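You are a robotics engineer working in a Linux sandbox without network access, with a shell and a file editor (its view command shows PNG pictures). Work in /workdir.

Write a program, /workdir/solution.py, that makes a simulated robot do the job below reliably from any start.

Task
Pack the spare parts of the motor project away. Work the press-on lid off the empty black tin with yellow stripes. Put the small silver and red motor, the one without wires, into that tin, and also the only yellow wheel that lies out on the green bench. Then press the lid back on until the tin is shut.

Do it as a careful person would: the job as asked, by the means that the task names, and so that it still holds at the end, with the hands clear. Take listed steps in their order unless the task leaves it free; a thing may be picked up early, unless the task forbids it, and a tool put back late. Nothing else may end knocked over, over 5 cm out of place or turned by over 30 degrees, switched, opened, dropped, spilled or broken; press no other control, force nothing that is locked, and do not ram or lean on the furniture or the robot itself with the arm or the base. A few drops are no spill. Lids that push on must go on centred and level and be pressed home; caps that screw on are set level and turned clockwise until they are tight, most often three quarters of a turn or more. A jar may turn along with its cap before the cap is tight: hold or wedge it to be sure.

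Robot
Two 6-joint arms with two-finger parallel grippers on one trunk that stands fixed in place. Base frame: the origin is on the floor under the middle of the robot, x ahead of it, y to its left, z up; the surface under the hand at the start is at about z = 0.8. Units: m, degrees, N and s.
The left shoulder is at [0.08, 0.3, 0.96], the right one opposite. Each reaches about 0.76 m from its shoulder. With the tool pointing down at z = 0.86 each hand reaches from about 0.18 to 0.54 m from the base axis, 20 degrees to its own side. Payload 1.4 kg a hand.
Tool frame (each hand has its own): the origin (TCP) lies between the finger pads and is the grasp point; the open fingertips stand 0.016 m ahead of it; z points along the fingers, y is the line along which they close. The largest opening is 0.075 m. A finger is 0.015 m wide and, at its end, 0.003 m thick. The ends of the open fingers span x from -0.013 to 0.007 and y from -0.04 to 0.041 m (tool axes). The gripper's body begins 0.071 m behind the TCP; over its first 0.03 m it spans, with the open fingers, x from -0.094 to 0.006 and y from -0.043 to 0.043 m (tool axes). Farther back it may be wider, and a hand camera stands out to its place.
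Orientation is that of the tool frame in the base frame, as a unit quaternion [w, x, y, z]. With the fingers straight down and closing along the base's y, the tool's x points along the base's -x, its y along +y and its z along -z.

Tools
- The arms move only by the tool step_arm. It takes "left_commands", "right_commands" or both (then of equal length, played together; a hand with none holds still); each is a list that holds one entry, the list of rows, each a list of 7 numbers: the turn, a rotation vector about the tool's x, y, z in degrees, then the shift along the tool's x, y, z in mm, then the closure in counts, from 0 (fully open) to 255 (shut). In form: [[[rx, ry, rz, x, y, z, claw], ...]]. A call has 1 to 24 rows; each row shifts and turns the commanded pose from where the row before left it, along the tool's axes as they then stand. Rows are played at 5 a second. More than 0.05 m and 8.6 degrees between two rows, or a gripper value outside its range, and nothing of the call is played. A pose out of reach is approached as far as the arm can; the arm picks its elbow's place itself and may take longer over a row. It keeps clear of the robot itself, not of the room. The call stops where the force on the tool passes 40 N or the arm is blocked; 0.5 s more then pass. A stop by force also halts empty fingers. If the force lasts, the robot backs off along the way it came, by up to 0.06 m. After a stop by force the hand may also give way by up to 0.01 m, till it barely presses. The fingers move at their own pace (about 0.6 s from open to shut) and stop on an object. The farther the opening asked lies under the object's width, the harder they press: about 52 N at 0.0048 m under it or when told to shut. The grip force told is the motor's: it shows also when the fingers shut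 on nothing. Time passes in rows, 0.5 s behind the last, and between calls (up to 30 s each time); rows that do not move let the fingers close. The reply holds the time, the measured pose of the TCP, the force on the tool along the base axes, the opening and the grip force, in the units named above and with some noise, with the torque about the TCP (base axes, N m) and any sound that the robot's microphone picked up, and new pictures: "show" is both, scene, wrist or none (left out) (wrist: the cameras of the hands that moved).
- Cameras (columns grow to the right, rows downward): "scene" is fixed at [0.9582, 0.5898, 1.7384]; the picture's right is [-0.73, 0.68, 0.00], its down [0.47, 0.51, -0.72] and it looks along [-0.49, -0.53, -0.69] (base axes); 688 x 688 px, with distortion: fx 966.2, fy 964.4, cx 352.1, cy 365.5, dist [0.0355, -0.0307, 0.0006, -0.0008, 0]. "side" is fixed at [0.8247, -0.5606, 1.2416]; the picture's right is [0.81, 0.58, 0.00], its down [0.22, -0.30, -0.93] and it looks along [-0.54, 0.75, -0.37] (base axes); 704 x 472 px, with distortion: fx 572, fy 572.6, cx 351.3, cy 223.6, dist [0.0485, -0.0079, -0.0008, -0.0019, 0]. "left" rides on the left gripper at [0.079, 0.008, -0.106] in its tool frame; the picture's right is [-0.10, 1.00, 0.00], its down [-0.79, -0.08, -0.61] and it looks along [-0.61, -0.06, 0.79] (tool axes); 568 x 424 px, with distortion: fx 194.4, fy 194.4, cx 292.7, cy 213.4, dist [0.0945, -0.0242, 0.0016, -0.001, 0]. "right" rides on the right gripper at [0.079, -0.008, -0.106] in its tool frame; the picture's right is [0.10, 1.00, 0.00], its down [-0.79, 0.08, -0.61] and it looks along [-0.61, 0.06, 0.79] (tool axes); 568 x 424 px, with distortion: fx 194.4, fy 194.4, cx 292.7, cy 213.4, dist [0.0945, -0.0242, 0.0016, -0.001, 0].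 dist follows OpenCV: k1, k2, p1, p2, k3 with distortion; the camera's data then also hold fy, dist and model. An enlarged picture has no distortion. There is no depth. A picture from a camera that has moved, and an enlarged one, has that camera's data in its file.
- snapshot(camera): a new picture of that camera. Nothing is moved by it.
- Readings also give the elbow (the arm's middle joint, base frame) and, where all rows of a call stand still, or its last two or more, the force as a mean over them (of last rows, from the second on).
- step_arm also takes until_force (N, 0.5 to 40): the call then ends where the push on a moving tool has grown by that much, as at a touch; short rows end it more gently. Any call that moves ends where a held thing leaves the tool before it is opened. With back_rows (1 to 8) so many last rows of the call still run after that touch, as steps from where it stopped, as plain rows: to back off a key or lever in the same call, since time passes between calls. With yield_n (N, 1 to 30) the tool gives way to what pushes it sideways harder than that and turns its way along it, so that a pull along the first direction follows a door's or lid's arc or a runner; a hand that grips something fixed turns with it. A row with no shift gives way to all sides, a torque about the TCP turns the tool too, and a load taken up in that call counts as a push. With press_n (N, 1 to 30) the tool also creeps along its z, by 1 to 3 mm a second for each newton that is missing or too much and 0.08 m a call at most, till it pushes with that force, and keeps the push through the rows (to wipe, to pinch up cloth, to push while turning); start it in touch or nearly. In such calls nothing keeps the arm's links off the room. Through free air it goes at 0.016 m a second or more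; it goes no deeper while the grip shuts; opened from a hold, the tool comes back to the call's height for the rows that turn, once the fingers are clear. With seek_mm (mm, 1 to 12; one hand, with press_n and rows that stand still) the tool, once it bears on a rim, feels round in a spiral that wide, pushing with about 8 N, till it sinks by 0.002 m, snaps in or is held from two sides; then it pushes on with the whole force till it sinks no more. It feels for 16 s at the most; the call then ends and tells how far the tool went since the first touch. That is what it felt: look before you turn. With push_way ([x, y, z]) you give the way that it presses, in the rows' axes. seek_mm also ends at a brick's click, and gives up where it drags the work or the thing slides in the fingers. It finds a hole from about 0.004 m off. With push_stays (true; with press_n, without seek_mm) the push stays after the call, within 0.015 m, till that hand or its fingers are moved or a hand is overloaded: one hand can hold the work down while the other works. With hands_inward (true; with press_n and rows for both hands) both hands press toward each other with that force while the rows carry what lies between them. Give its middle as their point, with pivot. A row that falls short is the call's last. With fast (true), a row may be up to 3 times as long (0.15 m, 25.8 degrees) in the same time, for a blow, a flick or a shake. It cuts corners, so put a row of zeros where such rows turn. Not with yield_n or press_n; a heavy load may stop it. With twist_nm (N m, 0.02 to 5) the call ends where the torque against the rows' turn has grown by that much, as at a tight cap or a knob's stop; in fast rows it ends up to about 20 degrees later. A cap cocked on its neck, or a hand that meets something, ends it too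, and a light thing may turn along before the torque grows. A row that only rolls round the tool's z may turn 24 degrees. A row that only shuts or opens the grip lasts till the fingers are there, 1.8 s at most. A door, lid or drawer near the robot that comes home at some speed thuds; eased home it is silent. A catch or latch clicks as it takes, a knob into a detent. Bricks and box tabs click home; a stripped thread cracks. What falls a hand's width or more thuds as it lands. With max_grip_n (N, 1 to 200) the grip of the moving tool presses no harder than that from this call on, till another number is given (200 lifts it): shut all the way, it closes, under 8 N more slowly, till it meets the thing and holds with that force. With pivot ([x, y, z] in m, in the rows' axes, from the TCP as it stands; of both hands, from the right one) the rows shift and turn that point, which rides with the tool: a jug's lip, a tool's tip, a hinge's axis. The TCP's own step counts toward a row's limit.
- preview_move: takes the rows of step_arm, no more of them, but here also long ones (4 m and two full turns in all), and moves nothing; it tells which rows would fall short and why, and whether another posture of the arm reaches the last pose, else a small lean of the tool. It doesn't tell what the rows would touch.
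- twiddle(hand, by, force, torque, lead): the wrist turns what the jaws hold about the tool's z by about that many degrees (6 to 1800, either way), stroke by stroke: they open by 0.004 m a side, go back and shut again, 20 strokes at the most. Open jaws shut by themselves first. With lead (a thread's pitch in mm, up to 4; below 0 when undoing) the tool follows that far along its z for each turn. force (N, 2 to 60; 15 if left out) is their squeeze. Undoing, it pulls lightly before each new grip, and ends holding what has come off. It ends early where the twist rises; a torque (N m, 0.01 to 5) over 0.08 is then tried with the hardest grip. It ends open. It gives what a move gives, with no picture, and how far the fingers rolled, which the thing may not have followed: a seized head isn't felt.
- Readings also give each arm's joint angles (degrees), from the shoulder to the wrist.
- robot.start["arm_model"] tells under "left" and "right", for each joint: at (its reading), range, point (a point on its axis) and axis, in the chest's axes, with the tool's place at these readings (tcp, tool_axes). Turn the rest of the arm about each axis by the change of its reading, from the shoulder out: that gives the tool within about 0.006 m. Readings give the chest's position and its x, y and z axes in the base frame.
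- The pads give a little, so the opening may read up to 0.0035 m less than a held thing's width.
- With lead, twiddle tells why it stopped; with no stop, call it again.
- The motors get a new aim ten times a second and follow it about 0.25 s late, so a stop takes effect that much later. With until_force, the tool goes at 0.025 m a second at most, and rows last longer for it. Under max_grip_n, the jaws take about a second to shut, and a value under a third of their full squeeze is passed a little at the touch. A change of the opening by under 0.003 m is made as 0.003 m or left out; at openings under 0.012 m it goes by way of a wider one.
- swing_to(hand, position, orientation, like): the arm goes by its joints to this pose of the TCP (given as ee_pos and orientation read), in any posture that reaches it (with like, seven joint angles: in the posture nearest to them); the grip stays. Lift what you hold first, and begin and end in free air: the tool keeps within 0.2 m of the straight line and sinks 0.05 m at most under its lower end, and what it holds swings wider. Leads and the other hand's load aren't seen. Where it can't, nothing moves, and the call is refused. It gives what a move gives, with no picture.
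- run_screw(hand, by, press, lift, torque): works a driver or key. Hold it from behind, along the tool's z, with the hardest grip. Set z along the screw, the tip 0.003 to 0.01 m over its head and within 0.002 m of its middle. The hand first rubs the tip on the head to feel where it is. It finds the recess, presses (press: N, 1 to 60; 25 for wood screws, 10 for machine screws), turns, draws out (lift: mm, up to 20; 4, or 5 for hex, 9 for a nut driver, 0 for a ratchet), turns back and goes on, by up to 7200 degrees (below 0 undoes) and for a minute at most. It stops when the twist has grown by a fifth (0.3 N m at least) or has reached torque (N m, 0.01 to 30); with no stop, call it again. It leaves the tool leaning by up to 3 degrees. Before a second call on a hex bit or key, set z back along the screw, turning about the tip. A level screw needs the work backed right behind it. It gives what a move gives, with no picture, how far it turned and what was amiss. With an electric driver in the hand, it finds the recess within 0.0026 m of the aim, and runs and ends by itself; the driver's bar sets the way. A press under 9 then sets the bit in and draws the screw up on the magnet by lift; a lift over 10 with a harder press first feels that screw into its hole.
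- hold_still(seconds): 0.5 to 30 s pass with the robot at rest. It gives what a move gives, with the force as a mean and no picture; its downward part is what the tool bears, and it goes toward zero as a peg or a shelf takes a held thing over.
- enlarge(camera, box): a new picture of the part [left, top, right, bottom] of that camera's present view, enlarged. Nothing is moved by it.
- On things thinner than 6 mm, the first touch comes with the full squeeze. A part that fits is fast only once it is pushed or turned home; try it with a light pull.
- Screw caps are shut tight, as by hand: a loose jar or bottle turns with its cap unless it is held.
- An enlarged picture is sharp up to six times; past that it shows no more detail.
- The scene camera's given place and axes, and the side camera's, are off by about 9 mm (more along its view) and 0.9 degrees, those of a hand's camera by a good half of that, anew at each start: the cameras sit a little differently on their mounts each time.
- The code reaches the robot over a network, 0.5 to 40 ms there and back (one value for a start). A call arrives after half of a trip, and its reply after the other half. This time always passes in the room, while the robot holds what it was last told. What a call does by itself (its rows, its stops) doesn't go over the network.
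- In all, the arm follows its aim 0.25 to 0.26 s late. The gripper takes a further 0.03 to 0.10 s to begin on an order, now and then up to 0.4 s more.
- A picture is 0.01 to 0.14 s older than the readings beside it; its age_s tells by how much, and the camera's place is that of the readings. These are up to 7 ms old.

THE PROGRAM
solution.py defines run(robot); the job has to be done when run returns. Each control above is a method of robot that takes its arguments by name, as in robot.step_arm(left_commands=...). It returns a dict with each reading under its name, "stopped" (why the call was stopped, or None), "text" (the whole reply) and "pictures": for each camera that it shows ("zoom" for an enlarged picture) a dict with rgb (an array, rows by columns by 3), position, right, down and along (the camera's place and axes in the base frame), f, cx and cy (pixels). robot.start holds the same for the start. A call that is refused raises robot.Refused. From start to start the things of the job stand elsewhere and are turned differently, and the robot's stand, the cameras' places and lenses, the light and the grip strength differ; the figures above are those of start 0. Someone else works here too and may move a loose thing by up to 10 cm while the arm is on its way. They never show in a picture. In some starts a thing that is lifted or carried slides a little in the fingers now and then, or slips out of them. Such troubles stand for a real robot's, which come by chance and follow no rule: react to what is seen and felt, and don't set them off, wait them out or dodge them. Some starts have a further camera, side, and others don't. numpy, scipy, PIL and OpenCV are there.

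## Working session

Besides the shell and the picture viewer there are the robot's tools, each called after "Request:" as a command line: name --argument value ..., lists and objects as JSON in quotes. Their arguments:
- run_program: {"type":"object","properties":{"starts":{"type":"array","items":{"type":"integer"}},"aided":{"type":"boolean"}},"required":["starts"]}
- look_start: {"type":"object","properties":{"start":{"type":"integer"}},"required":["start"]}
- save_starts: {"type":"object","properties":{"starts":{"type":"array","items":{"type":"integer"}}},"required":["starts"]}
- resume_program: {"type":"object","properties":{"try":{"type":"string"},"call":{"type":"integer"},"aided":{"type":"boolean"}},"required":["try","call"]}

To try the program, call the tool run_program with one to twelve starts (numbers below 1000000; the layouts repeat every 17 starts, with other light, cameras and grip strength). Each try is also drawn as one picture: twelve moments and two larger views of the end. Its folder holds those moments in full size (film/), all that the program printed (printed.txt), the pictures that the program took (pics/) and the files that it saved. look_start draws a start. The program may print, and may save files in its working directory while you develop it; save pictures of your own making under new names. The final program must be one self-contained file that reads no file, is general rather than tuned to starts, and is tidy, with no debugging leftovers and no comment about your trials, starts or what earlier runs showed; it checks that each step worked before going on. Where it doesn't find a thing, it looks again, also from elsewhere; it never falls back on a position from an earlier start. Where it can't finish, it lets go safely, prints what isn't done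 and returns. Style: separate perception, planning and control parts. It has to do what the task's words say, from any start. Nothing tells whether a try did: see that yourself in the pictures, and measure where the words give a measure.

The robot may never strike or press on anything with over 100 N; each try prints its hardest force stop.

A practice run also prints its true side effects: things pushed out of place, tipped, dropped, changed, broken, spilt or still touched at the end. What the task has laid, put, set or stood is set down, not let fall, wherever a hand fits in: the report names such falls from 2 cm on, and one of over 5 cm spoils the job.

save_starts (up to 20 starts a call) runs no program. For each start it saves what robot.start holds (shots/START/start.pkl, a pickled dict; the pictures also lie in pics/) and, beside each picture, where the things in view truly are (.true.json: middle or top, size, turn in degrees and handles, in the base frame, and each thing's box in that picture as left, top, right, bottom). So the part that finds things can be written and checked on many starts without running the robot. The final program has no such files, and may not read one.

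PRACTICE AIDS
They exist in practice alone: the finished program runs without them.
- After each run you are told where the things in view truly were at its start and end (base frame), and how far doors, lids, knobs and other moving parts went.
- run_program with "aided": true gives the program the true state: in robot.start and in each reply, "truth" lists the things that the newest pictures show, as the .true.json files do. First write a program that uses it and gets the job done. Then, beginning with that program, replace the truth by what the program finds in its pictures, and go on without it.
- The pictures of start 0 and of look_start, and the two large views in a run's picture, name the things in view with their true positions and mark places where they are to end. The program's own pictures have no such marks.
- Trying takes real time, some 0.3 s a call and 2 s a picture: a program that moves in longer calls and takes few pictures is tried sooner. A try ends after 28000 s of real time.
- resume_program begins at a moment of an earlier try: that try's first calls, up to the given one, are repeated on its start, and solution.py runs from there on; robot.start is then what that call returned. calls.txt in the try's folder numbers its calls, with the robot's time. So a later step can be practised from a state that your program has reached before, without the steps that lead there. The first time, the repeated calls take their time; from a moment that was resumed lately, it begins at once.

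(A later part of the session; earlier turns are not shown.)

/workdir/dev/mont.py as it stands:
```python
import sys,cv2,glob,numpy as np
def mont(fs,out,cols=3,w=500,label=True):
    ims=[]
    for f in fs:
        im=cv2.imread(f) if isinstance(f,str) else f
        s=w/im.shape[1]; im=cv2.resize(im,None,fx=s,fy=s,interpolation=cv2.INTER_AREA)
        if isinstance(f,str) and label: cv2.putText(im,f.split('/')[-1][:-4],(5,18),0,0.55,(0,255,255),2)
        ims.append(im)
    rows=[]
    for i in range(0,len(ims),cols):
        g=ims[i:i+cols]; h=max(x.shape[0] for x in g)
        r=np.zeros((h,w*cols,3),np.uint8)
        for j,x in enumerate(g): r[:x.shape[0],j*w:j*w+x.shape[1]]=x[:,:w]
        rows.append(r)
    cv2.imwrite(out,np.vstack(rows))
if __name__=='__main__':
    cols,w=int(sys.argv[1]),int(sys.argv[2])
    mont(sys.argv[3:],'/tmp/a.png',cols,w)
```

View /tmp/a.png

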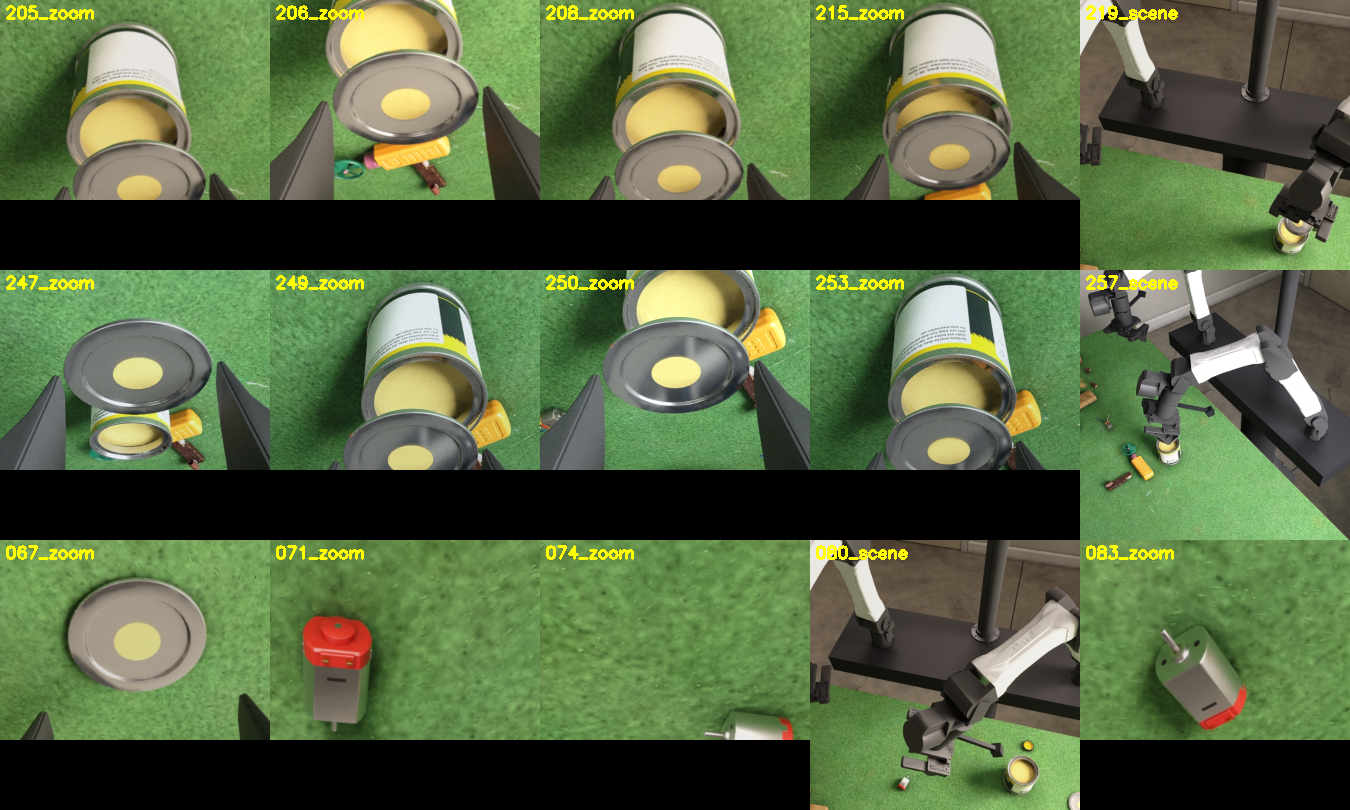

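Request:
run_program --starts '[312,313,314,315,316,317,318,319,320,321,322,323]'

```text
start 312: the program ran to its end; ended at 238 s after 237 calls; force stops 0; side effects: none; picture: runs/055_start312/film.png
truly, at the start (base frame, m): empty wax polish tin middle [0.393, -0.05, 0.835], turned 11.0 degrees; spare motor middle [0.465, -0.102, 0.808], turned -90.0 degrees; push-on toy wheel middle [0.524, 0.163, 0.803], turned 3.0 degrees; red spare motor shaft middle [0.465, -0.121, 0.807], turned to 0.0 degrees (shut 0.0, open 360.0); wood offcut middle [0.58, -0.39, 0.805], turned -75.0 degrees; lolly stick middle [0.553, 0.475, 0.801], turned -92.0 degrees; lid middle [0.393, -0.05, 0.873], turned 11.0 degrees; white motor lead middle [0.614, -0.202, 0.809]; wood offcut middle [0.565, -0.48, 0.805], turned -35.0 degrees; blue motor lead middle [0.633, -0.206, 0.809]; sawn pine block middle [0.65, -0.335, 0.81], turned 5.0 degrees; lolly stick middle [0.575, 0.49, 0.801], turned -87.0 degrees; wired motor middle [0.625, -0.173, 0.808], turned 90.0 degrees; red push-in terminal middle [0.707, -0.259, 0.809], turned to 0.0 degrees (shut 0.0, open 90.0); black push-in terminal middle [0.707, -0.241, 0.809], turned to 0.0 degrees (shut 0.0, open 90.0); wood offcut middle [0.675, -0.47, 0.804], turned 5.0 degrees
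truly, at the end (base frame, m): empty wax polish tin middle [0.395, -0.049, 0.835], turned 9.0 degrees; lolly stick middle [0.553, 0.475, 0.801], turned -92.0 degrees; wood offcut middle [0.58, -0.39, 0.805], turned -75.0 degrees; wood offcut middle [0.565, -0.48, 0.805], turned -35.0 degrees; lolly stick middle [0.575, 0.49, 0.801], turned -87.0 degrees; lid middle [0.395, -0.049, 0.873], turned 5.0 degrees; hot glue stick middle [0.629, 0.431, 0.803], turned -171.0 degrees; hot glue stick middle [0.646, 0.415, 0.803], turned 177.0 degrees; sawn pine block middle [0.65, -0.335, 0.81], turned 5.0 degrees; hot glue stick middle [0.667, 0.42, 0.803], turned 4.0 degrees; sanding block middle [0.61, -0.58, 0.815], turned -10.0 degrees; wired motor middle [0.625, -0.173, 0.808], turned 90.0 degrees; wood offcut middle [0.675, -0.47, 0.804], turned 5.0 degrees; red push-in terminal middle [0.707, -0.259, 0.809], turned to 0.0 degrees (shut 0.0, open 90.0); plywood base board middle [0.61, 0.65, 0.804], turned -86.0 degrees; black push-in terminal middle [0.707, -0.241, 0.809], turned to 0.0 degrees (shut 0.0, open 90.0)
truly, parts that move: red spare motor shaft turns from 0 (shut) to 360 (open) degrees: 0 at the start, -1.2 to 0 on the way, -1.2 at the end; red push-in terminal turns from 0 (shut) to 90 (open) degrees: 0 at the start, 0 to 0 on the way, 0 at the end; black push-in terminal turns from 0 (shut) to 90 (open) degrees: 0 at the start, 0 to 0 on the way, 0 at the end; battery box switch slides from 0 (shut) to 8 (open) mm: -0 at the start, -0 to -0 on the way, -0 at the end; pinwheel pin turns from 0 (shut) to 360 (open) degrees: 0 at the start, 0 to 0 on the way, 0 at the end; glue gun trigger slides from 0 (shut) to 12 (open) mm: -0 at the start, -0 to -0 on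 the way, -0 at the end; wired motor shaft turns from 0 (shut) to 360 (open) degrees: 0 at the start, 0 to 0 on the way, 0 at the end
Setback: the hand is tipping the wheel
The parts are packed and the tin is shut.

start 313: the program ran to its end; ended at 225 s after 229 calls; force stops 0; side effects: none; picture: runs/055_start313/film.png
truly, at the start (base frame, m): empty wax polish tin middle [0.437, 0.023, 0.835], turned 123.0 degrees; spare motor middle [0.515, -0.102, 0.808], turned -90.0 degrees; push-on toy wheel middle [0.479, 0.146, 0.803], turned -20.0 degrees; red spare motor shaft middle [0.515, -0.121, 0.807], turned to 0.0 degrees (shut 0.0, open 360.0); lid middle [0.437, 0.023, 0.873], turned 123.0 degrees; lolly stick middle [0.603, 0.475, 0.801], turned -92.0 degrees; white motor lead middle [0.664, -0.202, 0.809]; lolly stick middle [0.625, 0.49, 0.801], turned -87.0 degrees; blue motor lead middle [0.683, -0.206, 0.809]; sawn pine block middle [0.7, -0.335, 0.81], turned 5.0 degrees; wired motor middle [0.675, -0.173, 0.808], turned 90.0 degrees; hot glue stick middle [0.679, 0.431, 0.803], turned -171.0 degrees; hot glue stick middle [0.696, 0.415, 0.803], turned 177.0 degrees; hot glue stick middle [0.717, 0.42, 0.803], turned 4.0 degrees; red push-in terminal middle [0.757, -0.259, 0.809], turned to 0.0 degrees (shut 0.0, open 90.0); black push-in terminal middle [0.757, -0.241, 0.809], turned to 0.0 degrees (shut 0.0, open 90.0)
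truly, at the end (base frame, m): empty wax polish tin middle [0.438, 0.022, 0.835], turned 126.0 degrees; lolly stick middle [0.603, 0.475, 0.801], turned -92.0 degrees; wood offcut middle [0.615, -0.48, 0.805], turned -35.0 degrees; lolly stick middle [0.625, 0.49, 0.801], turned -87.0 degrees; lid middle [0.438, 0.022, 0.873], turned 129.0 degrees; hot glue stick middle [0.679, 0.431, 0.803], turned -171.0 degrees; hot glue stick middle [0.696, 0.415, 0.803], turned 177.0 degrees; sawn pine block middle [0.7, -0.335, 0.81], turned 5.0 degrees; white motor lead middle [0.664, -0.202, 0.809]; blue motor lead middle [0.683, -0.206, 0.809]; hot glue stick middle [0.717, 0.42, 0.803], turned 4.0 degrees; sanding block middle [0.66, -0.58, 0.815], turned -10.0 degrees; wired motor middle [0.675, -0.173, 0.808], turned 90.0 degrees; wood offcut middle [0.725, -0.47, 0.804], turned 5.0 degrees
truly, parts that move: red spare motor shaft turns from 0 (shut) to 360 (open) degrees: 0 at the start, 0 to 0 on the way, -0 at the end; red push-in terminal turns from 0 (shut) to 90 (open) degrees: 0 at the start, 0 to 0 on the way, 0 at the end; black push-in terminal turns from 0 (shut) to 90 (open) degrees: 0 at the start, 0 to 0 on the way, 0 at the end; battery box switch slides from 0 (shut) to 8 (open) mm: -0 at the start, -0 to -0 on the way, -0 at the end; pinwheel pin turns from 0 (shut) to 360 (open) degrees: 0 at the start, 0 to 0 on the way, 0 at the end; wired motor shaft turns from 0 (shut) to 360 (open) degrees: 0 at the start, 0 to 0 on the way, 0 at the end
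The parts are packed and the tin is shut.

start 314: the program ran to its end; ended at 207 s after 213 calls; force stops 0; side effects: none; picture: runs/055_start314/film.png
truly, at the start (base frame, m): empty wax polish tin middle [0.443, 0.076, 0.835], turned -42.0 degrees; spare motor middle [0.465, -0.052, 0.808], turned -90.0 degrees; push-on toy wheel middle [0.343, 0.195, 0.803], turned -132.0 degrees; wood offcut middle [0.58, -0.34, 0.805], turned -75.0 degrees; wood offcut middle [0.565, -0.43, 0.805], turned -35.0 degrees; lid middle [0.443, 0.076, 0.873], turned -42.0 degrees; sawn pine block middle [0.65, -0.285, 0.81], turned 5.0 degrees; white motor lead middle [0.614, -0.152, 0.809]; blue motor lead middle [0.633, -0.156, 0.809]; lolly stick middle [0.553, 0.525, 0.801], turned -92.0 degrees; wired motor middle [0.625, -0.123, 0.808], turned 90.0 degrees; toy phone bottle middle [0.618, 0.097, 0.81], turned 87.0 degrees; hot glue stick middle [0.629, 0.481, 0.803], turned -171.0 degrees; wired motor shaft middle [0.625, -0.104, 0.807], turned to 0.0 degrees (shut 0.0, open 360.0); lolly stick middle [0.575, 0.54, 0.801], turned -87.0 degrees; wood offcut middle [0.675, -0.42, 0.804], turned 5.0 degrees
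truly, at the end (base frame, m): empty wax polish tin middle [0.441, 0.076, 0.835], turned -42.0 degrees; wood offcut middle [0.565, -0.43, 0.805], turned -35.0 degrees; wood offcut middle [0.58, -0.34, 0.805], turned -75.0 degrees; lolly stick middle [0.553, 0.525, 0.801], turned -92.0 degrees; lid middle [0.441, 0.076, 0.873], turned -44.0 degrees; lolly stick middle [0.575, 0.54, 0.801], turned -87.0 degrees; sanding block middle [0.61, -0.53, 0.815], turned -10.0 degrees; hot glue stick middle [0.629, 0.481, 0.803], turned -171.0 degrees; sawn pine block middle [0.65, -0.285, 0.81], turned 5.0 degrees; hot glue stick middle [0.646, 0.465, 0.803], turned 177.0 degrees; wood offcut middle [0.675, -0.42, 0.804], turned 5.0 degrees; hot glue stick middle [0.667, 0.47, 0.803], turned 4.0 degrees; white motor lead middle [0.614, -0.152, 0.809]; blue motor lead middle [0.633, -0.156, 0.809]; wired motor middle [0.625, -0.123, 0.808], turned 90.0 degrees; toy phone bottle middle [0.618, 0.097, 0.81], turned 87.0 degrees
truly, parts that move: wired motor shaft turns from 0 (shut) to 360 (open) degrees: 0 at the start, 0 to 0 on the way, 0 at the end; red push-in terminal turns from 0 (shut) to 90 (open) degrees: 0 at the start, 0 to 0 on the way, 0 at the end; black push-in terminal turns from 0 (shut) to 90 (open) degrees: 0 at the start, 0 to 0 on the way, 0 at the end; red spare motor shaft turns from 0 (shut) to 360 (open) degrees: 0 at the start, 0 to 0 on the way, 0 at the end; pinwheel pin turns from 0 (shut) to 360 (open) degrees: 0 at the start, 0 to 0 on the way, 0 at the end; battery box switch slides from 0 (shut) to 8 (open) mm: -0 at the start, -0 to -0 on the way, -0 at the end
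The parts are packed and the tin is shut.

start 315: the program ran to its end; ended at 265 s after 279 calls; force stops 0; side effects: none; picture: runs/055_start315/film.png
truly, at the start (base frame, m): empty wax polish tin middle [0.366, 0.089, 0.835], turned -28.0 degrees; spare motor middle [0.465, -0.102, 0.808], turned -90.0 degrees; push-on toy wheel middle [0.395, 0.314, 0.803], turned 13.0 degrees; lid middle [0.366, 0.089, 0.873], turned -28.0 degrees; wood offcut middle [0.58, -0.39, 0.805], turned -75.0 degrees; lolly stick middle [0.553, 0.475, 0.801], turned -92.0 degrees; white motor lead middle [0.614, -0.202, 0.809]; wood offcut middle [0.565, -0.48, 0.805], turned -35.0 degrees; sawn pine block middle [0.65, -0.335, 0.81], turned 5.0 degrees; blue motor lead middle [0.633, -0.206, 0.809]; wired motor middle [0.625, -0.173, 0.808], turned 90.0 degrees; lolly stick middle [0.575, 0.49, 0.801], turned -87.0 degrees; hot glue stick middle [0.629, 0.431, 0.803], turned -171.0 degrees; hot glue stick middle [0.646, 0.415, 0.803], turned 177.0 degrees; hot glue stick middle [0.667, 0.42, 0.803], turned 4.0 degrees; red push-in terminal middle [0.707, -0.259, 0.809], turned to 0.0 degrees (shut 0.0, open 90.0)
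truly, at the end (base frame, m): empty wax polish tin middle [0.366, 0.091, 0.835], turned -35.0 degrees; lolly stick middle [0.553, 0.475, 0.801], turned -92.0 degrees; wood offcut middle [0.58, -0.39, 0.805], turned -75.0 degrees; lid middle [0.366, 0.091, 0.873], turned -46.0 degrees; wood offcut middle [0.565, -0.48, 0.805], turned -35.0 degrees; lolly stick middle [0.575, 0.49, 0.801], turned -87.0 degrees; hot glue stick middle [0.629, 0.431, 0.803], turned -171.0 degrees; hot glue stick middle [0.646, 0.415, 0.803], turned 177.0 degrees; sawn pine block middle [0.65, -0.335, 0.81], turned 5.0 degrees; white motor lead middle [0.614, -0.202, 0.809]; hot glue stick middle [0.667, 0.42, 0.803], turned 4.0 degrees; blue motor lead middle [0.633, -0.206, 0.809]; sanding block middle [0.61, -0.58, 0.815], turned -10.0 degrees; wired motor middle [0.625, -0.173, 0.808], turned 90.0 degrees; wood offcut middle [0.675, -0.47, 0.804], turned 5.0 degrees; red push-in terminal middle [0.707, -0.259, 0.809], turned to 0.0 degrees (shut 0.0, open 90.0)
truly, parts that move: red push-in terminal turns from 0 (shut) to 90 (open) degrees: 0 at the start, 0 to 0 on the way, 0 at the end; black push-in terminal turns from 0 (shut) to 90 (open) degrees: 0 at the start, 0 to 0 on the way, 0 at the end; battery box switch slides from 0 (shut) to 8 (open) mm: -0 at the start, -0 to -0 on the way, -0 at the end; red spare motor shaft turns from 0 (shut) to 360 (open) degrees: 0 at the start, 0 to 0 on the way, -0 at the end; wired motor shaft turns from 0 (shut) to 360 (open) degrees: 0 at the start, 0 to 0 on the way, 0 at the end; pinwheel pin turns from 0 (shut) to 360 (open) degrees: 0 at the start, 0 to 0 on the way, 0 at the end
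Setback: the motor has moved
The parts are packed and the tin is shut.

start 316: the program ran to its end; ended at 403 s after 438 calls; force stops 0; side effects: none; picture: runs/055_start316/film.png
truly, at the start (base frame, m): empty wax polish tin middle [0.45, 0.126, 0.835], turned -172.0 degrees; spare motor middle [0.515, -0.102, 0.808], turned -90.0 degrees; push-on toy wheel middle [0.531, 0.239, 0.803], turned -97.0 degrees; lid middle [0.45, 0.126, 0.873], turned -172.0 degrees; lolly stick middle [0.603, 0.475, 0.801], turned -92.0 degrees; white motor lead middle [0.664, -0.202, 0.809]; lolly stick middle [0.625, 0.49, 0.801], turned -87.0 degrees; sawn pine block middle [0.7, -0.335, 0.81], turned 5.0 degrees; wired motor middle [0.675, -0.173, 0.808], turned 90.0 degrees; hot glue stick middle [0.679, 0.431, 0.803], turned -171.0 degrees; hot glue stick middle [0.696, 0.415, 0.803], turned 177.0 degrees; hot glue stick middle [0.717, 0.42, 0.803], turned 4.0 degrees; red push-in terminal middle [0.757, -0.259, 0.809], turned to 0.0 degrees (shut 0.0, open 90.0); black push-in terminal middle [0.757, -0.241, 0.809], turned to 0.0 degrees (shut 0.0, open 90.0); toy phone bottle middle [0.668, 0.047, 0.81], turned 87.0 degrees; battery box switch middle [0.776, -0.25, 0.83], slid to -0.0 (shut 0.0, open 0.008)
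truly, at the end (base frame, m): empty wax polish tin middle [0.448, 0.128, 0.835], turned -168.0 degrees; lid middle [0.448, 0.128, 0.873], turned -169.0 degrees; lolly stick middle [0.603, 0.475, 0.801], turned -92.0 degrees; wood offcut middle [0.63, -0.39, 0.805], turned -75.0 degrees; wood offcut middle [0.615, -0.48, 0.805], turned -35.0 degrees; lolly stick middle [0.625, 0.49, 0.801], turned -87.0 degrees; hot glue stick middle [0.679, 0.431, 0.803], turned -171.0 degrees; sawn pine block middle [0.7, -0.335, 0.81], turned 5.0 degrees; white motor lead middle [0.664, -0.202, 0.809]; hot glue stick middle [0.696, 0.415, 0.803], turned 177.0 degrees; sanding block middle [0.66, -0.58, 0.815], turned -10.0 degrees; hot glue stick middle [0.717, 0.42, 0.803], turned 4.0 degrees; wired motor middle [0.675, -0.173, 0.808], turned 90.0 degrees; wood offcut middle [0.725, -0.47, 0.804], turned 5.0 degrees
truly, parts that move: red push-in terminal turns from 0 (shut) to 90 (open) degrees: 0 at the start, 0 to 0 on the way, 0 at the end; black push-in terminal turns from 0 (shut) to 90 (open) degrees: 0 at the start, 0 to 0 on the way, 0 at the end; battery box switch slides from 0 (shut) to 8 (open) mm: -0 at the start, -0 to -0 on the way, -0 at the end; pinwheel pin turns from 0 (shut) to 360 (open) degrees: 0 at the start, 0 to 0 on the way, 0 at the end; red spare motor shaft turns from 0 (shut) to 360 (open) degrees: 0 at the start, 0 to 2.5 on the way, 2.5 at the end; wired motor shaft turns from 0 (shut) to 360 (open) degrees: 0 at the start, 0 to 0 on the way, 0 at the end
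Setback: the right arm was stopped: stopped in row 9 (right hand): the held thing left the tool; the commanded pose is now the measured one
Setback: the right arm was stopped: stopped in row 8 (right hand): the held thing left the tool; the commanded pose is now the measured one
Setback: the motor is not where it was
Setback: the right arm was stopped: stopped in row 9 (right hand): the held thing left the tool; the commanded pose is now the measured one
The parts are packed and the tin is shut.

start 317: the program ran to its end; ended at 232 s after 235 calls; force stops 0; side effects: none; picture: runs/055_start317/film.png
truly, at the start (base frame, m): empty wax polish tin middle [0.436, -0.019, 0.835], turned -145.0 degrees; spare motor middle [0.465, -0.102, 0.808], turned -90.0 degrees; push-on toy wheel middle [0.421, 0.158, 0.803], turned -127.0 degrees; lolly stick middle [0.553, 0.475, 0.801], turned -92.0 degrees; white motor lead middle [0.614, -0.202, 0.809]; wood offcut middle [0.565, -0.48, 0.805], turned -35.0 degrees; sawn pine block middle [0.65, -0.335, 0.81], turned 5.0 degrees; blue motor lead middle [0.633, -0.206, 0.809]; lolly stick middle [0.575, 0.49, 0.801], turned -87.0 degrees; wired motor middle [0.625, -0.173, 0.808], turned 90.0 degrees; hot glue stick middle [0.629, 0.431, 0.803], turned -171.0 degrees; hot glue stick middle [0.646, 0.415, 0.803], turned 177.0 degrees; lid middle [0.436, -0.019, 0.873], turned -145.0 degrees; hot glue stick middle [0.667, 0.42, 0.803], turned 4.0 degrees; red push-in terminal middle [0.707, -0.259, 0.809], turned to 0.0 degrees (shut 0.0, open 90.0); black push-in terminal middle [0.707, -0.241, 0.809], turned to 0.0 degrees (shut 0.0, open 90.0)
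truly, at the end (base frame, m): empty wax polish tin middle [0.437, -0.018, 0.835], turned -147.0 degrees; lolly stick middle [0.553, 0.475, 0.801], turned -92.0 degrees; wood offcut middle [0.565, -0.48, 0.805], turned -35.0 degrees; lolly stick middle [0.575, 0.49, 0.801], turned -87.0 degrees; hot glue stick middle [0.629, 0.431, 0.803], turned -171.0 degrees; sawn pine block middle [0.65, -0.335, 0.81], turned 5.0 degrees; hot glue stick middle [0.646, 0.415, 0.803], turned 177.0 degrees; hot glue stick middle [0.667, 0.42, 0.803], turned 4.0 degrees; lid middle [0.437, -0.018, 0.873], turned -173.0 degrees; sanding block middle [0.61, -0.58, 0.815], turned -10.0 degrees; wired motor middle [0.625, -0.173, 0.808], turned 90.0 degrees; wood offcut middle [0.675, -0.47, 0.804], turned 5.0 degrees; red push-in terminal middle [0.707, -0.259, 0.809], turned to 0.0 degrees (shut 0.0, open 90.0); black push-in terminal middle [0.707, -0.241, 0.809], turned to 0.0 degrees (shut 0.0, open 90.0); plywood base board middle [0.61, 0.65, 0.804], turned -86.0 degrees; battery box middle [0.739, -0.25, 0.813], turned -90.0 degrees
truly, parts that move: red push-in terminal turns from 0 (shut) to 90 (open) degrees: 0 at the start, 0 to 0 on the way, 0 at the end; black push-in terminal turns from 0 (shut) to 90 (open) degrees: 0 at the start, 0 to 0 on the way, 0 at the end; battery box switch slides from 0 (shut) to 8 (open) mm: -0 at the start, -0 to -0 on the way, -0 at the end; red spare motor shaft turns from 0 (shut) to 360 (open) degrees: 0 at the start, 0 to 0 on the way, 0 at the end; pinwheel pin turns from 0 (shut) to 360 (open) degrees: 0 at the start, 0 to 0 on the way, 0 at the end; wired motor shaft turns from 0 (shut) to 360 (open) degrees: 0 at the start, 0 to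 0 on the way, 0 at the end
The parts are packed and the tin is shut.

start 318: the program ran to its end; ended at 210 s after 227 calls; force stops 0; side effects: none; picture: runs/055_start318/film.png
truly, at the start (base frame, m): empty wax polish tin middle [0.377, 0.163, 0.835], turned 0.0 degrees; spare motor middle [0.415, -0.052, 0.808], turned -90.0 degrees; push-on toy wheel middle [0.281, 0.179, 0.803], turned 69.0 degrees; lid middle [0.377, 0.163, 0.873], turned 0.0 degrees; wood offcut middle [0.53, -0.34, 0.805], turned -75.0 degrees; sawn pine block middle [0.6, -0.285, 0.81], turned 5.0 degrees; white motor lead middle [0.564, -0.152, 0.809]; red spare motor shaft middle [0.415, -0.071, 0.807], turned to 0.0 degrees (shut 0.0, open 360.0); lolly stick middle [0.503, 0.525, 0.801], turned -92.0 degrees; wired motor middle [0.575, -0.123, 0.808], turned 90.0 degrees; hot glue stick middle [0.579, 0.481, 0.803], turned -171.0 degrees; wood offcut middle [0.625, -0.42, 0.804], turned 5.0 degrees; toy phone bottle middle [0.568, 0.097, 0.81], turned 87.0 degrees; lolly stick middle [0.525, 0.54, 0.801], turned -87.0 degrees; red push-in terminal middle [0.657, -0.209, 0.809], turned to 0.0 degrees (shut 0.0, open 90.0); sanding block middle [0.56, -0.53, 0.815], turned -10.0 degrees
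truly, at the end (base frame, m): empty wax polish tin middle [0.378, 0.163, 0.835], turned -5.0 degrees; lid middle [0.378, 0.163, 0.873], turned -7.0 degrees; wood offcut middle [0.515, -0.43, 0.805], turned -35.0 degrees; wood offcut middle [0.53, -0.34, 0.805], turned -75.0 degrees; lolly stick middle [0.503, 0.525, 0.801], turned -92.0 degrees; lolly stick middle [0.525, 0.54, 0.801], turned -87.0 degrees; sanding block middle [0.56, -0.53, 0.815], turned -10.0 degrees; hot glue stick middle [0.579, 0.481, 0.803], turned -171.0 degrees; sawn pine block middle [0.6, -0.285, 0.81], turned 5.0 degrees; hot glue stick middle [0.596, 0.465, 0.803], turned 177.0 degrees; hot glue stick middle [0.617, 0.47, 0.803], turned 4.0 degrees; white motor lead middle [0.564, -0.152, 0.809]; wired motor middle [0.575, -0.123, 0.808], turned 90.0 degrees; toy phone bottle middle [0.568, 0.097, 0.81], turned 87.0 degrees; red push-in terminal middle [0.657, -0.209, 0.809], turned to 0.0 degrees (shut 0.0, open 90.0); black push-in terminal middle [0.657, -0.191, 0.809], turned to 0.0 degrees (shut 0.0, open 90.0)
truly, parts that move: red spare motor shaft turns from 0 (shut) to 360 (open) degrees: 0 at the start, 0 to 0 on the way, -0 at the end; red push-in terminal turns from 0 (shut) to 90 (open) degrees: 0 at the start, 0 to 0 on the way, 0 at the end; black push-in terminal turns from 0 (shut) to 90 (open) degrees: 0 at the start, 0 to 0 on the way, 0 at the end; battery box switch slides from 0 (shut) to 8 (open) mm: -0 at the start, -0 to -0 on the way, -0 at the end; pinwheel pin turns from 0 (shut) to 360 (open) degrees: 0 at the start, 0 to 0 on the way, 0 at the end
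The parts are packed and the tin is shut.

start 319: the program ran to its end; ended at 264 s after 275 calls; force stops 0; side effects: none; picture: runs/055_start319/film.png
truly, at the start (base frame, m): empty wax polish tin middle [0.338, 0.078, 0.835], turned 163.0 degrees; spare motor middle [0.465, -0.102, 0.808], turned -90.0 degrees; push-on toy wheel middle [0.474, 0.262, 0.803], turned -37.0 degrees; red spare motor shaft middle [0.465, -0.121, 0.807], turned to 0.0 degrees (shut 0.0, open 360.0); wood offcut middle [0.58, -0.39, 0.805], turned -75.0 degrees; lid middle [0.338, 0.078, 0.873], turned 163.0 degrees; lolly stick middle [0.553, 0.475, 0.801], turned -92.0 degrees; white motor lead middle [0.614, -0.202, 0.809]; wood offcut middle [0.565, -0.48, 0.805], turned -35.0 degrees; sawn pine block middle [0.65, -0.335, 0.81], turned 5.0 degrees; blue motor lead middle [0.633, -0.206, 0.809]; wired motor middle [0.625, -0.173, 0.808], turned 90.0 degrees; lolly stick middle [0.575, 0.49, 0.801], turned -87.0 degrees; hot glue stick middle [0.629, 0.431, 0.803], turned -171.0 degrees; hot glue stick middle [0.646, 0.415, 0.803], turned 177.0 degrees; hot glue stick middle [0.667, 0.42, 0.803], turned 4.0 degrees
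truly, at the end (base frame, m): empty wax polish tin middle [0.34, 0.076, 0.835], turned 170.0 degrees; lolly stick middle [0.553, 0.475, 0.801], turned -92.0 degrees; wood offcut middle [0.58, -0.39, 0.805], turned -75.0 degrees; wood offcut middle [0.565, -0.48, 0.805], turned -35.0 degrees; lid middle [0.34, 0.076, 0.873], turned 173.0 degrees; lolly stick middle [0.575, 0.49, 0.801], turned -87.0 degrees; hot glue stick middle [0.629, 0.431, 0.803], turned -171.0 degrees; sawn pine block middle [0.65, -0.335, 0.81], turned 5.0 degrees; hot glue stick middle [0.646, 0.415, 0.803], turned 177.0 degrees; hot glue stick middle [0.667, 0.42, 0.803], turned 4.0 degrees; sanding block middle [0.61, -0.58, 0.815], turned -10.0 degrees; wired motor middle [0.625, -0.173, 0.808], turned 90.0 degrees; wood offcut middle [0.675, -0.47, 0.804], turned 5.0 degrees; red push-in terminal middle [0.707, -0.259, 0.809], turned to 0.0 degrees (shut 0.0, open 90.0); plywood base board middle [0.61, 0.65, 0.804], turned -86.0 degrees; black push-in terminal middle [0.707, -0.241, 0.809], turned to 0.0 degrees (shut 0.0, open 90.0)
truly, parts that move: red spare motor shaft turns from 0 (shut) to 360 (open) degrees: 0 at the start, 0 to 0 on the way, 0 at the end; red push-in terminal turns from 0 (shut) to 90 (open) degrees: 0 at the start, 0 to 0 on the way, 0 at the end; black push-in terminal turns from 0 (shut) to 90 (open) degrees: 0 at the start, 0 to 0 on the way, 0 at the end; pinwheel pin turns from 0 (shut) to 360 (open) degrees: 0 at the start, 0 to 0 on the way, 0 at the end; wired motor shaft turns from 0 (shut) to 360 (open) degrees: 0 at the start, 0 to 0 on the way, 0 at the end
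Setback: the motor is not where it was
The parts are packed and the tin is shut.

start 320: the program ran to its end; ended at 198 s after 197 calls; force stops 0; side effects: none; picture: runs/055_start320/film.png
truly, at the start (base frame, m): empty wax polish tin middle [0.387, 0.078, 0.835], turned 1.0 degrees; spare motor middle [0.515, -0.102, 0.808], turned -90.0 degrees; push-on toy wheel middle [0.481, 0.235, 0.803], turned -160.0 degrees; lid middle [0.387, 0.078, 0.873], turned 1.0 degrees; wood offcut middle [0.63, -0.39, 0.805], turned -75.0 degrees; lolly stick middle [0.603, 0.475, 0.801], turned -92.0 degrees; wood offcut middle [0.615, -0.48, 0.805], turned -35.0 degrees; white motor lead middle [0.664, -0.202, 0.809]; lolly stick middle [0.625, 0.49, 0.801], turned -87.0 degrees; blue motor lead middle [0.683, -0.206, 0.809]; sawn pine block middle [0.7, -0.335, 0.81], turned 5.0 degrees; wired motor middle [0.675, -0.173, 0.808], turned 90.0 degrees; toy phone bottle middle [0.668, 0.047, 0.81], turned 87.0 degrees; red push-in terminal middle [0.757, -0.259, 0.809], turned to 0.0 degrees (shut 0.0, open 90.0); black push-in terminal middle [0.757, -0.241, 0.809], turned to 0.0 degrees (shut 0.0, open 90.0); wood offcut middle [0.725, -0.47, 0.804], turned 5.0 degrees
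truly, at the end (base frame, m): empty wax polish tin middle [0.387, 0.078, 0.835], turned 0.0 degrees; lid middle [0.387, 0.078, 0.873], turned 0.0 degrees; lolly stick middle [0.603, 0.475, 0.801], turned -92.0 degrees; wood offcut middle [0.63, -0.39, 0.805], turned -75.0 degrees; wood offcut middle [0.615, -0.48, 0.805], turned -35.0 degrees; lolly stick middle [0.625, 0.49, 0.801], turned -87.0 degrees; hot glue stick middle [0.679, 0.431, 0.803], turned -171.0 degrees; hot glue stick middle [0.696, 0.415, 0.803], turned 177.0 degrees; sawn pine block middle [0.7, -0.335, 0.81], turned 5.0 degrees; sanding block middle [0.66, -0.58, 0.815], turned -10.0 degrees; hot glue stick middle [0.717, 0.42, 0.803], turned 4.0 degrees; wired motor middle [0.675, -0.173, 0.808], turned 90.0 degrees; wood offcut middle [0.725, -0.47, 0.804], turned 5.0 degrees
truly, parts that move: red push-in terminal turns from 0 (shut) to 90 (open) degrees: 0 at the start, 0 to 0 on the way, 0 at the end; black push-in terminal turns from 0 (shut) to 90 (open) degrees: 0 at the start, 0 to 0 on the way, 0 at the end; battery box switch slides from 0 (shut) to 8 (open) mm: -0 at the start, -0 to -0 on the way, -0 at the end; red spare motor shaft turns from 0 (shut) to 360 (open) degrees: 0 at the start, 0 to 0 on the way, 0 at the end; pinwheel pin turns from 0 (shut) to 360 (open) degrees: 0 at the start, 0 to 0 on the way, 0 at the end; wired motor shaft turns from 0 (shut) to 360 (open) degrees: 0 at the start, 0 to 0 on the way, 0 at the end
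The parts are packed and the tin is shut.

start 321: the program ran to its end; ended at 224 s after 239 calls; force stops 0; side effects: none; picture: runs/055_start321/film.png
truly, at the start (base frame, m): empty wax polish tin middle [0.471, 0.061, 0.835], turned 35.0 degrees; spare motor middle [0.415, -0.102, 0.808], turned -90.0 degrees; push-on toy wheel middle [0.43, 0.313, 0.803], turned -123.0 degrees; wood offcut middle [0.53, -0.39, 0.805], turned -75.0 degrees; white motor lead middle [0.564, -0.202, 0.809]; sawn pine block middle [0.6, -0.335, 0.81], turned 5.0 degrees; lolly stick middle [0.503, 0.475, 0.801], turned -92.0 degrees; blue motor lead middle [0.583, -0.206, 0.809]; wood offcut middle [0.515, -0.48, 0.805], turned -35.0 degrees; wired motor middle [0.575, -0.173, 0.808], turned 90.0 degrees; hot glue stick middle [0.579, 0.431, 0.803], turned -171.0 degrees; lolly stick middle [0.525, 0.49, 0.801], turned -87.0 degrees; hot glue stick middle [0.596, 0.415, 0.803], turned 177.0 degrees; lid middle [0.471, 0.061, 0.873], turned 35.0 degrees; hot glue stick middle [0.617, 0.42, 0.803], turned 4.0 degrees; red push-in terminal middle [0.657, -0.259, 0.809], turned to 0.0 degrees (shut 0.0, open 90.0)
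truly, at the end (base frame, m): empty wax polish tin middle [0.471, 0.059, 0.835], turned 34.0 degrees; wood offcut middle [0.53, -0.39, 0.805], turned -75.0 degrees; lolly stick middle [0.503, 0.475, 0.801], turned -92.0 degrees; wood offcut middle [0.515, -0.48, 0.805], turned -35.0 degrees; lolly stick middle [0.525, 0.49, 0.801], turned -87.0 degrees; hot glue stick middle [0.579, 0.431, 0.803], turned -171.0 degrees; sawn pine block middle [0.6, -0.335, 0.81], turned 5.0 degrees; hot glue stick middle [0.596, 0.415, 0.803], turned 177.0 degrees; white motor lead middle [0.564, -0.202, 0.809]; hot glue stick middle [0.617, 0.42, 0.803], turned 4.0 degrees; blue motor lead middle [0.583, -0.206, 0.809]; sanding block middle [0.56, -0.58, 0.815], turned -10.0 degrees; wood offcut middle [0.625, -0.47, 0.804], turned 5.0 degrees; wired motor middle [0.575, -0.173, 0.808], turned 90.0 degrees; lid middle [0.471, 0.059, 0.873], turned 31.0 degrees; red push-in terminal middle [0.657, -0.259, 0.809], turned to 0.0 degrees (shut 0.0, open 90.0)
truly, parts that move: red push-in terminal turns from 0 (shut) to 90 (open) degrees: 0 at the start, 0 to 0 on the way, 0 at the end; black push-in terminal turns from 0 (shut) to 90 (open) degrees: 0 at the start, 0 to 0 on the way, 0 at the end; battery box switch slides from 0 (shut) to 8 (open) mm: -0 at the start, -0 to -0 on the way, -0 at the end; red spare motor shaft turns from 0 (shut) to 360 (open) degrees: 0 at the start, 0 to 0 on the way, -0 at the end; pinwheel pin turns from 0 (shut) to 360 (open) degrees: 0 at the start, 0 to 0 on the way, 0 at the end; wired motor shaft turns from 0 (shut) to 360 (open) degrees: 0 at the start, 0 to 0 on the way, 0 at the end
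The parts are packed and the tin is shut.

start 322: the program ran to its end; ended at 243 s after 246 calls; force stops 0; side effects: none; picture: runs/055_start322/film.png
truly, at the start (base frame, m): empty wax polish tin middle [0.481, 0.085, 0.835], turned -42.0 degrees; spare motor middle [0.465, -0.102, 0.808], turned -90.0 degrees; push-on toy wheel middle [0.399, 0.147, 0.803], turned -174.0 degrees; wood offcut middle [0.58, -0.39, 0.805], turned -75.0 degrees; lid middle [0.481, 0.085, 0.873], turned -42.0 degrees; white motor lead middle [0.614, -0.202, 0.809]; lolly stick middle [0.553, 0.475, 0.801], turned -92.0 degrees; wood offcut middle [0.565, -0.48, 0.805], turned -35.0 degrees; blue motor lead middle [0.633, -0.206, 0.809]; sawn pine block middle [0.65, -0.335, 0.81], turned 5.0 degrees; wired motor middle [0.625, -0.173, 0.808], turned 90.0 degrees; lolly stick middle [0.575, 0.49, 0.801], turned -87.0 degrees; wired motor shaft middle [0.625, -0.154, 0.807], turned to 0.0 degrees (shut 0.0, open 360.0); red push-in terminal middle [0.707, -0.259, 0.809], turned to 0.0 degrees (shut 0.0, open 90.0); black push-in terminal middle [0.707, -0.241, 0.809], turned to 0.0 degrees (shut 0.0, open 90.0); battery box switch middle [0.726, -0.25, 0.83], slid to -0.0 (shut 0.0, open 0.008)
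truly, at the end (base frame, m): empty wax polish tin middle [0.481, 0.085, 0.835], turned -40.0 degrees; lolly stick middle [0.553, 0.475, 0.801], turned -92.0 degrees; wood offcut middle [0.58, -0.39, 0.805], turned -75.0 degrees; wood offcut middle [0.565, -0.48, 0.805], turned -35.0 degrees; lolly stick middle [0.575, 0.49, 0.801], turned -87.0 degrees; lid middle [0.481, 0.085, 0.873], turned -40.0 degrees; hot glue stick middle [0.629, 0.431, 0.803], turned -171.0 degrees; hot glue stick middle [0.646, 0.415, 0.803], turned 177.0 degrees; sawn pine block middle [0.65, -0.335, 0.81], turned 5.0 degrees; hot glue stick middle [0.667, 0.42, 0.803], turned 4.0 degrees; sanding block middle [0.61, -0.58, 0.815], turned -10.0 degrees; wired motor middle [0.625, -0.173, 0.808], turned 90.0 degrees; wood offcut middle [0.675, -0.47, 0.804], turned 5.0 degrees; wired motor shaft middle [0.625, -0.154, 0.807], turned to 0.0 degrees (shut 0.0, open 360.0); red push-in terminal middle [0.707, -0.259, 0.809], turned to 0.0 degrees (shut 0.0, open 90.0); plywood base board middle [0.61, 0.65, 0.804], turned -86.0 degrees
truly, parts that move: wired motor shaft turns from 0 (shut) to 360 (open) degrees: 0 at the start, 0 to 0 on the way, 0 at the end; red push-in terminal turns from 0 (shut) to 90 (open) degrees: 0 at the start, 0 to 0 on the way, 0 at the end; black push-in terminal turns from 0 (shut) to 90 (open) degrees: 0 at the start, 0 to 0 on the way, 0 at the end; battery box switch slides from 0 (shut) to 8 (open) mm: -0 at the start, -0 to -0 on the way, -0 at the end; red spare motor shaft turns from 0 (shut) to 360 (open) degrees: 0 at the start, 0 to 0 on the way, 0 at the end; pinwheel pin turns from 0 (shut) to 360 (open) degrees: 0 at the start, 0 to 0 on the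 way, 0 at the end
The parts are packed and the tin is shut.

start 323: the program ran to its end; ended at 227 s after 238 calls; force stops 0; side effects: none; picture: runs/055_start323/film.png
truly, at the start (base frame, m): empty wax polish tin middle [0.455, 0.015, 0.835], turned -75.0 degrees; spare motor middle [0.515, -0.152, 0.808], turned -90.0 degrees; push-on toy wheel middle [0.524, 0.12, 0.803], turned -104.0 degrees; lolly stick middle [0.603, 0.425, 0.801], turned -92.0 degrees; white motor lead middle [0.664, -0.252, 0.809]; wood offcut middle [0.63, -0.44, 0.805], turned -75.0 degrees; lolly stick middle [0.625, 0.44, 0.801], turned -87.0 degrees; lid middle [0.455, 0.015, 0.873], turned -75.0 degrees; wired motor middle [0.675, -0.223, 0.808], turned 90.0 degrees; blue motor lead middle [0.683, -0.256, 0.809]; hot glue stick middle [0.679, 0.381, 0.803], turned -171.0 degrees; hot glue stick middle [0.696, 0.365, 0.803], turned 177.0 degrees; sawn pine block middle [0.7, -0.385, 0.81], turned 5.0 degrees; hot glue stick middle [0.717, 0.37, 0.803], turned 4.0 degrees; ringed propeller middle [0.669, -0.083, 0.816], turned -90.0 degrees; pinwheel pin middle [0.669, -0.083, 0.816], turned to 0.0 degrees (shut 0.0, open 360.0)
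truly, at the end (base frame, m): empty wax polish tin middle [0.454, 0.015, 0.835], turned -76.0 degrees; lolly stick middle [0.603, 0.425, 0.801], turned -92.0 degrees; lolly stick middle [0.625, 0.44, 0.801], turned -87.0 degrees; wood offcut middle [0.63, -0.44, 0.805], turned -75.0 degrees; wood offcut middle [0.615, -0.53, 0.805], turned -35.0 degrees; hot glue stick middle [0.679, 0.381, 0.803], turned -171.0 degrees; lid middle [0.454, 0.015, 0.873], turned -67.0 degrees; white motor lead middle [0.664, -0.252, 0.809]; hot glue stick middle [0.696, 0.365, 0.803], turned 177.0 degrees; sawn pine block middle [0.7, -0.385, 0.81], turned 5.0 degrees; blue motor lead middle [0.683, -0.256, 0.809]; wired motor middle [0.675, -0.223, 0.808], turned 90.0 degrees; hot glue stick middle [0.717, 0.37, 0.803], turned 4.0 degrees; plywood base board middle [0.66, 0.6, 0.804], turned -86.0 degrees; sanding block middle [0.66, -0.63, 0.815], turned -10.0 degrees
truly, parts that move: pinwheel pin turns from 0 (shut) to 360 (open) degrees: 0 at the start, 0 to 0 on the way, 0 at the end; red push-in terminal turns from 0 (shut) to 90 (open) degrees: 0 at the start, 0 to 0 on the way, 0 at the end; black push-in terminal turns from 0 (shut) to 90 (open) degrees: 0 at the start, 0 to 0 on the way, 0 at the end; red spare motor shaft turns from 0 (shut) to 360 (open) degrees: 0 at the start, 0 to 0 on the way, -0 at the end; wired motor shaft turns from 0 (shut) to 360 (open) degrees: 0 at the start, 0 to 0 on the way, 0 at the end; battery box switch slides from 0 (shut) to 8 (open) mm: -0 at the start, -0 to -0 on the way, -0 at the end
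The parts are packed and the tin is shut.
```

```bash
cd /workdir && cmp solution.py runs/055_start323/solution.py && cmp solution.py runs/054_start300/solution.py && echo same; grep -c "" solution.py; grep -nE "^\s*#|  # " solution.py; cat runs/05[45]_start*/printed.txt | cut -c1-60 | sort | uniq -c; python3 - <<'E'
import sys,cv2; sys.path.insert(0,'/workdir/dev')
from mont import mont
ims=[]
for s in range(312,324):
    im=cv2.imread(f'/workdir/runs/055_start{s}/film.png')[600:1000,120:520].copy()
    cv2.putText(im,str(s),(5,25),0,0.9,(0,255,255),2); ims.append(im)
mont(ims,'/tmp/a.png',4,340)
E
```

```text
same
1674
23:# ---------------------------------------------------------------- geometry
112:# ---------------------------------------------------------------- perception: pictures and edge fitting
307:# ---------------------------------------------------------------- perception: the things and their shapes
608:# ---------------------------------------------------------------- perception: the hand's own fingers
657:# ---------------------------------------------------------------- planning
822:# ---------------------------------------------------------------- control
869:    # -- readings
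895:    # -- motion
1018:    # -- the camera
1064:# ---------------------------------------------------------------- the job
1112:    # -- finding things
1210:    # -- bringing a hand to a thing
1279:    # -- taking and laying down
1413:    # -- opening the tin
1509:    # -- filling the tin
1541:    # -- shutting the tin
1613:    # -- the course of the job
      2 Setback: the hand is tipping the tin
      1 Setback: the hand is tipping the wheel
      2 Setback: the motor has moved
      2 Setback: the motor is not where it was
      1 Setback: the right arm was stopped: stopped in row 8 (right 
      3 Setback: the right arm was stopped: stopped in row 9 (right 
      1 Setback: the wheel is not where it was
     24 The parts are packed and the tin is shut.
```

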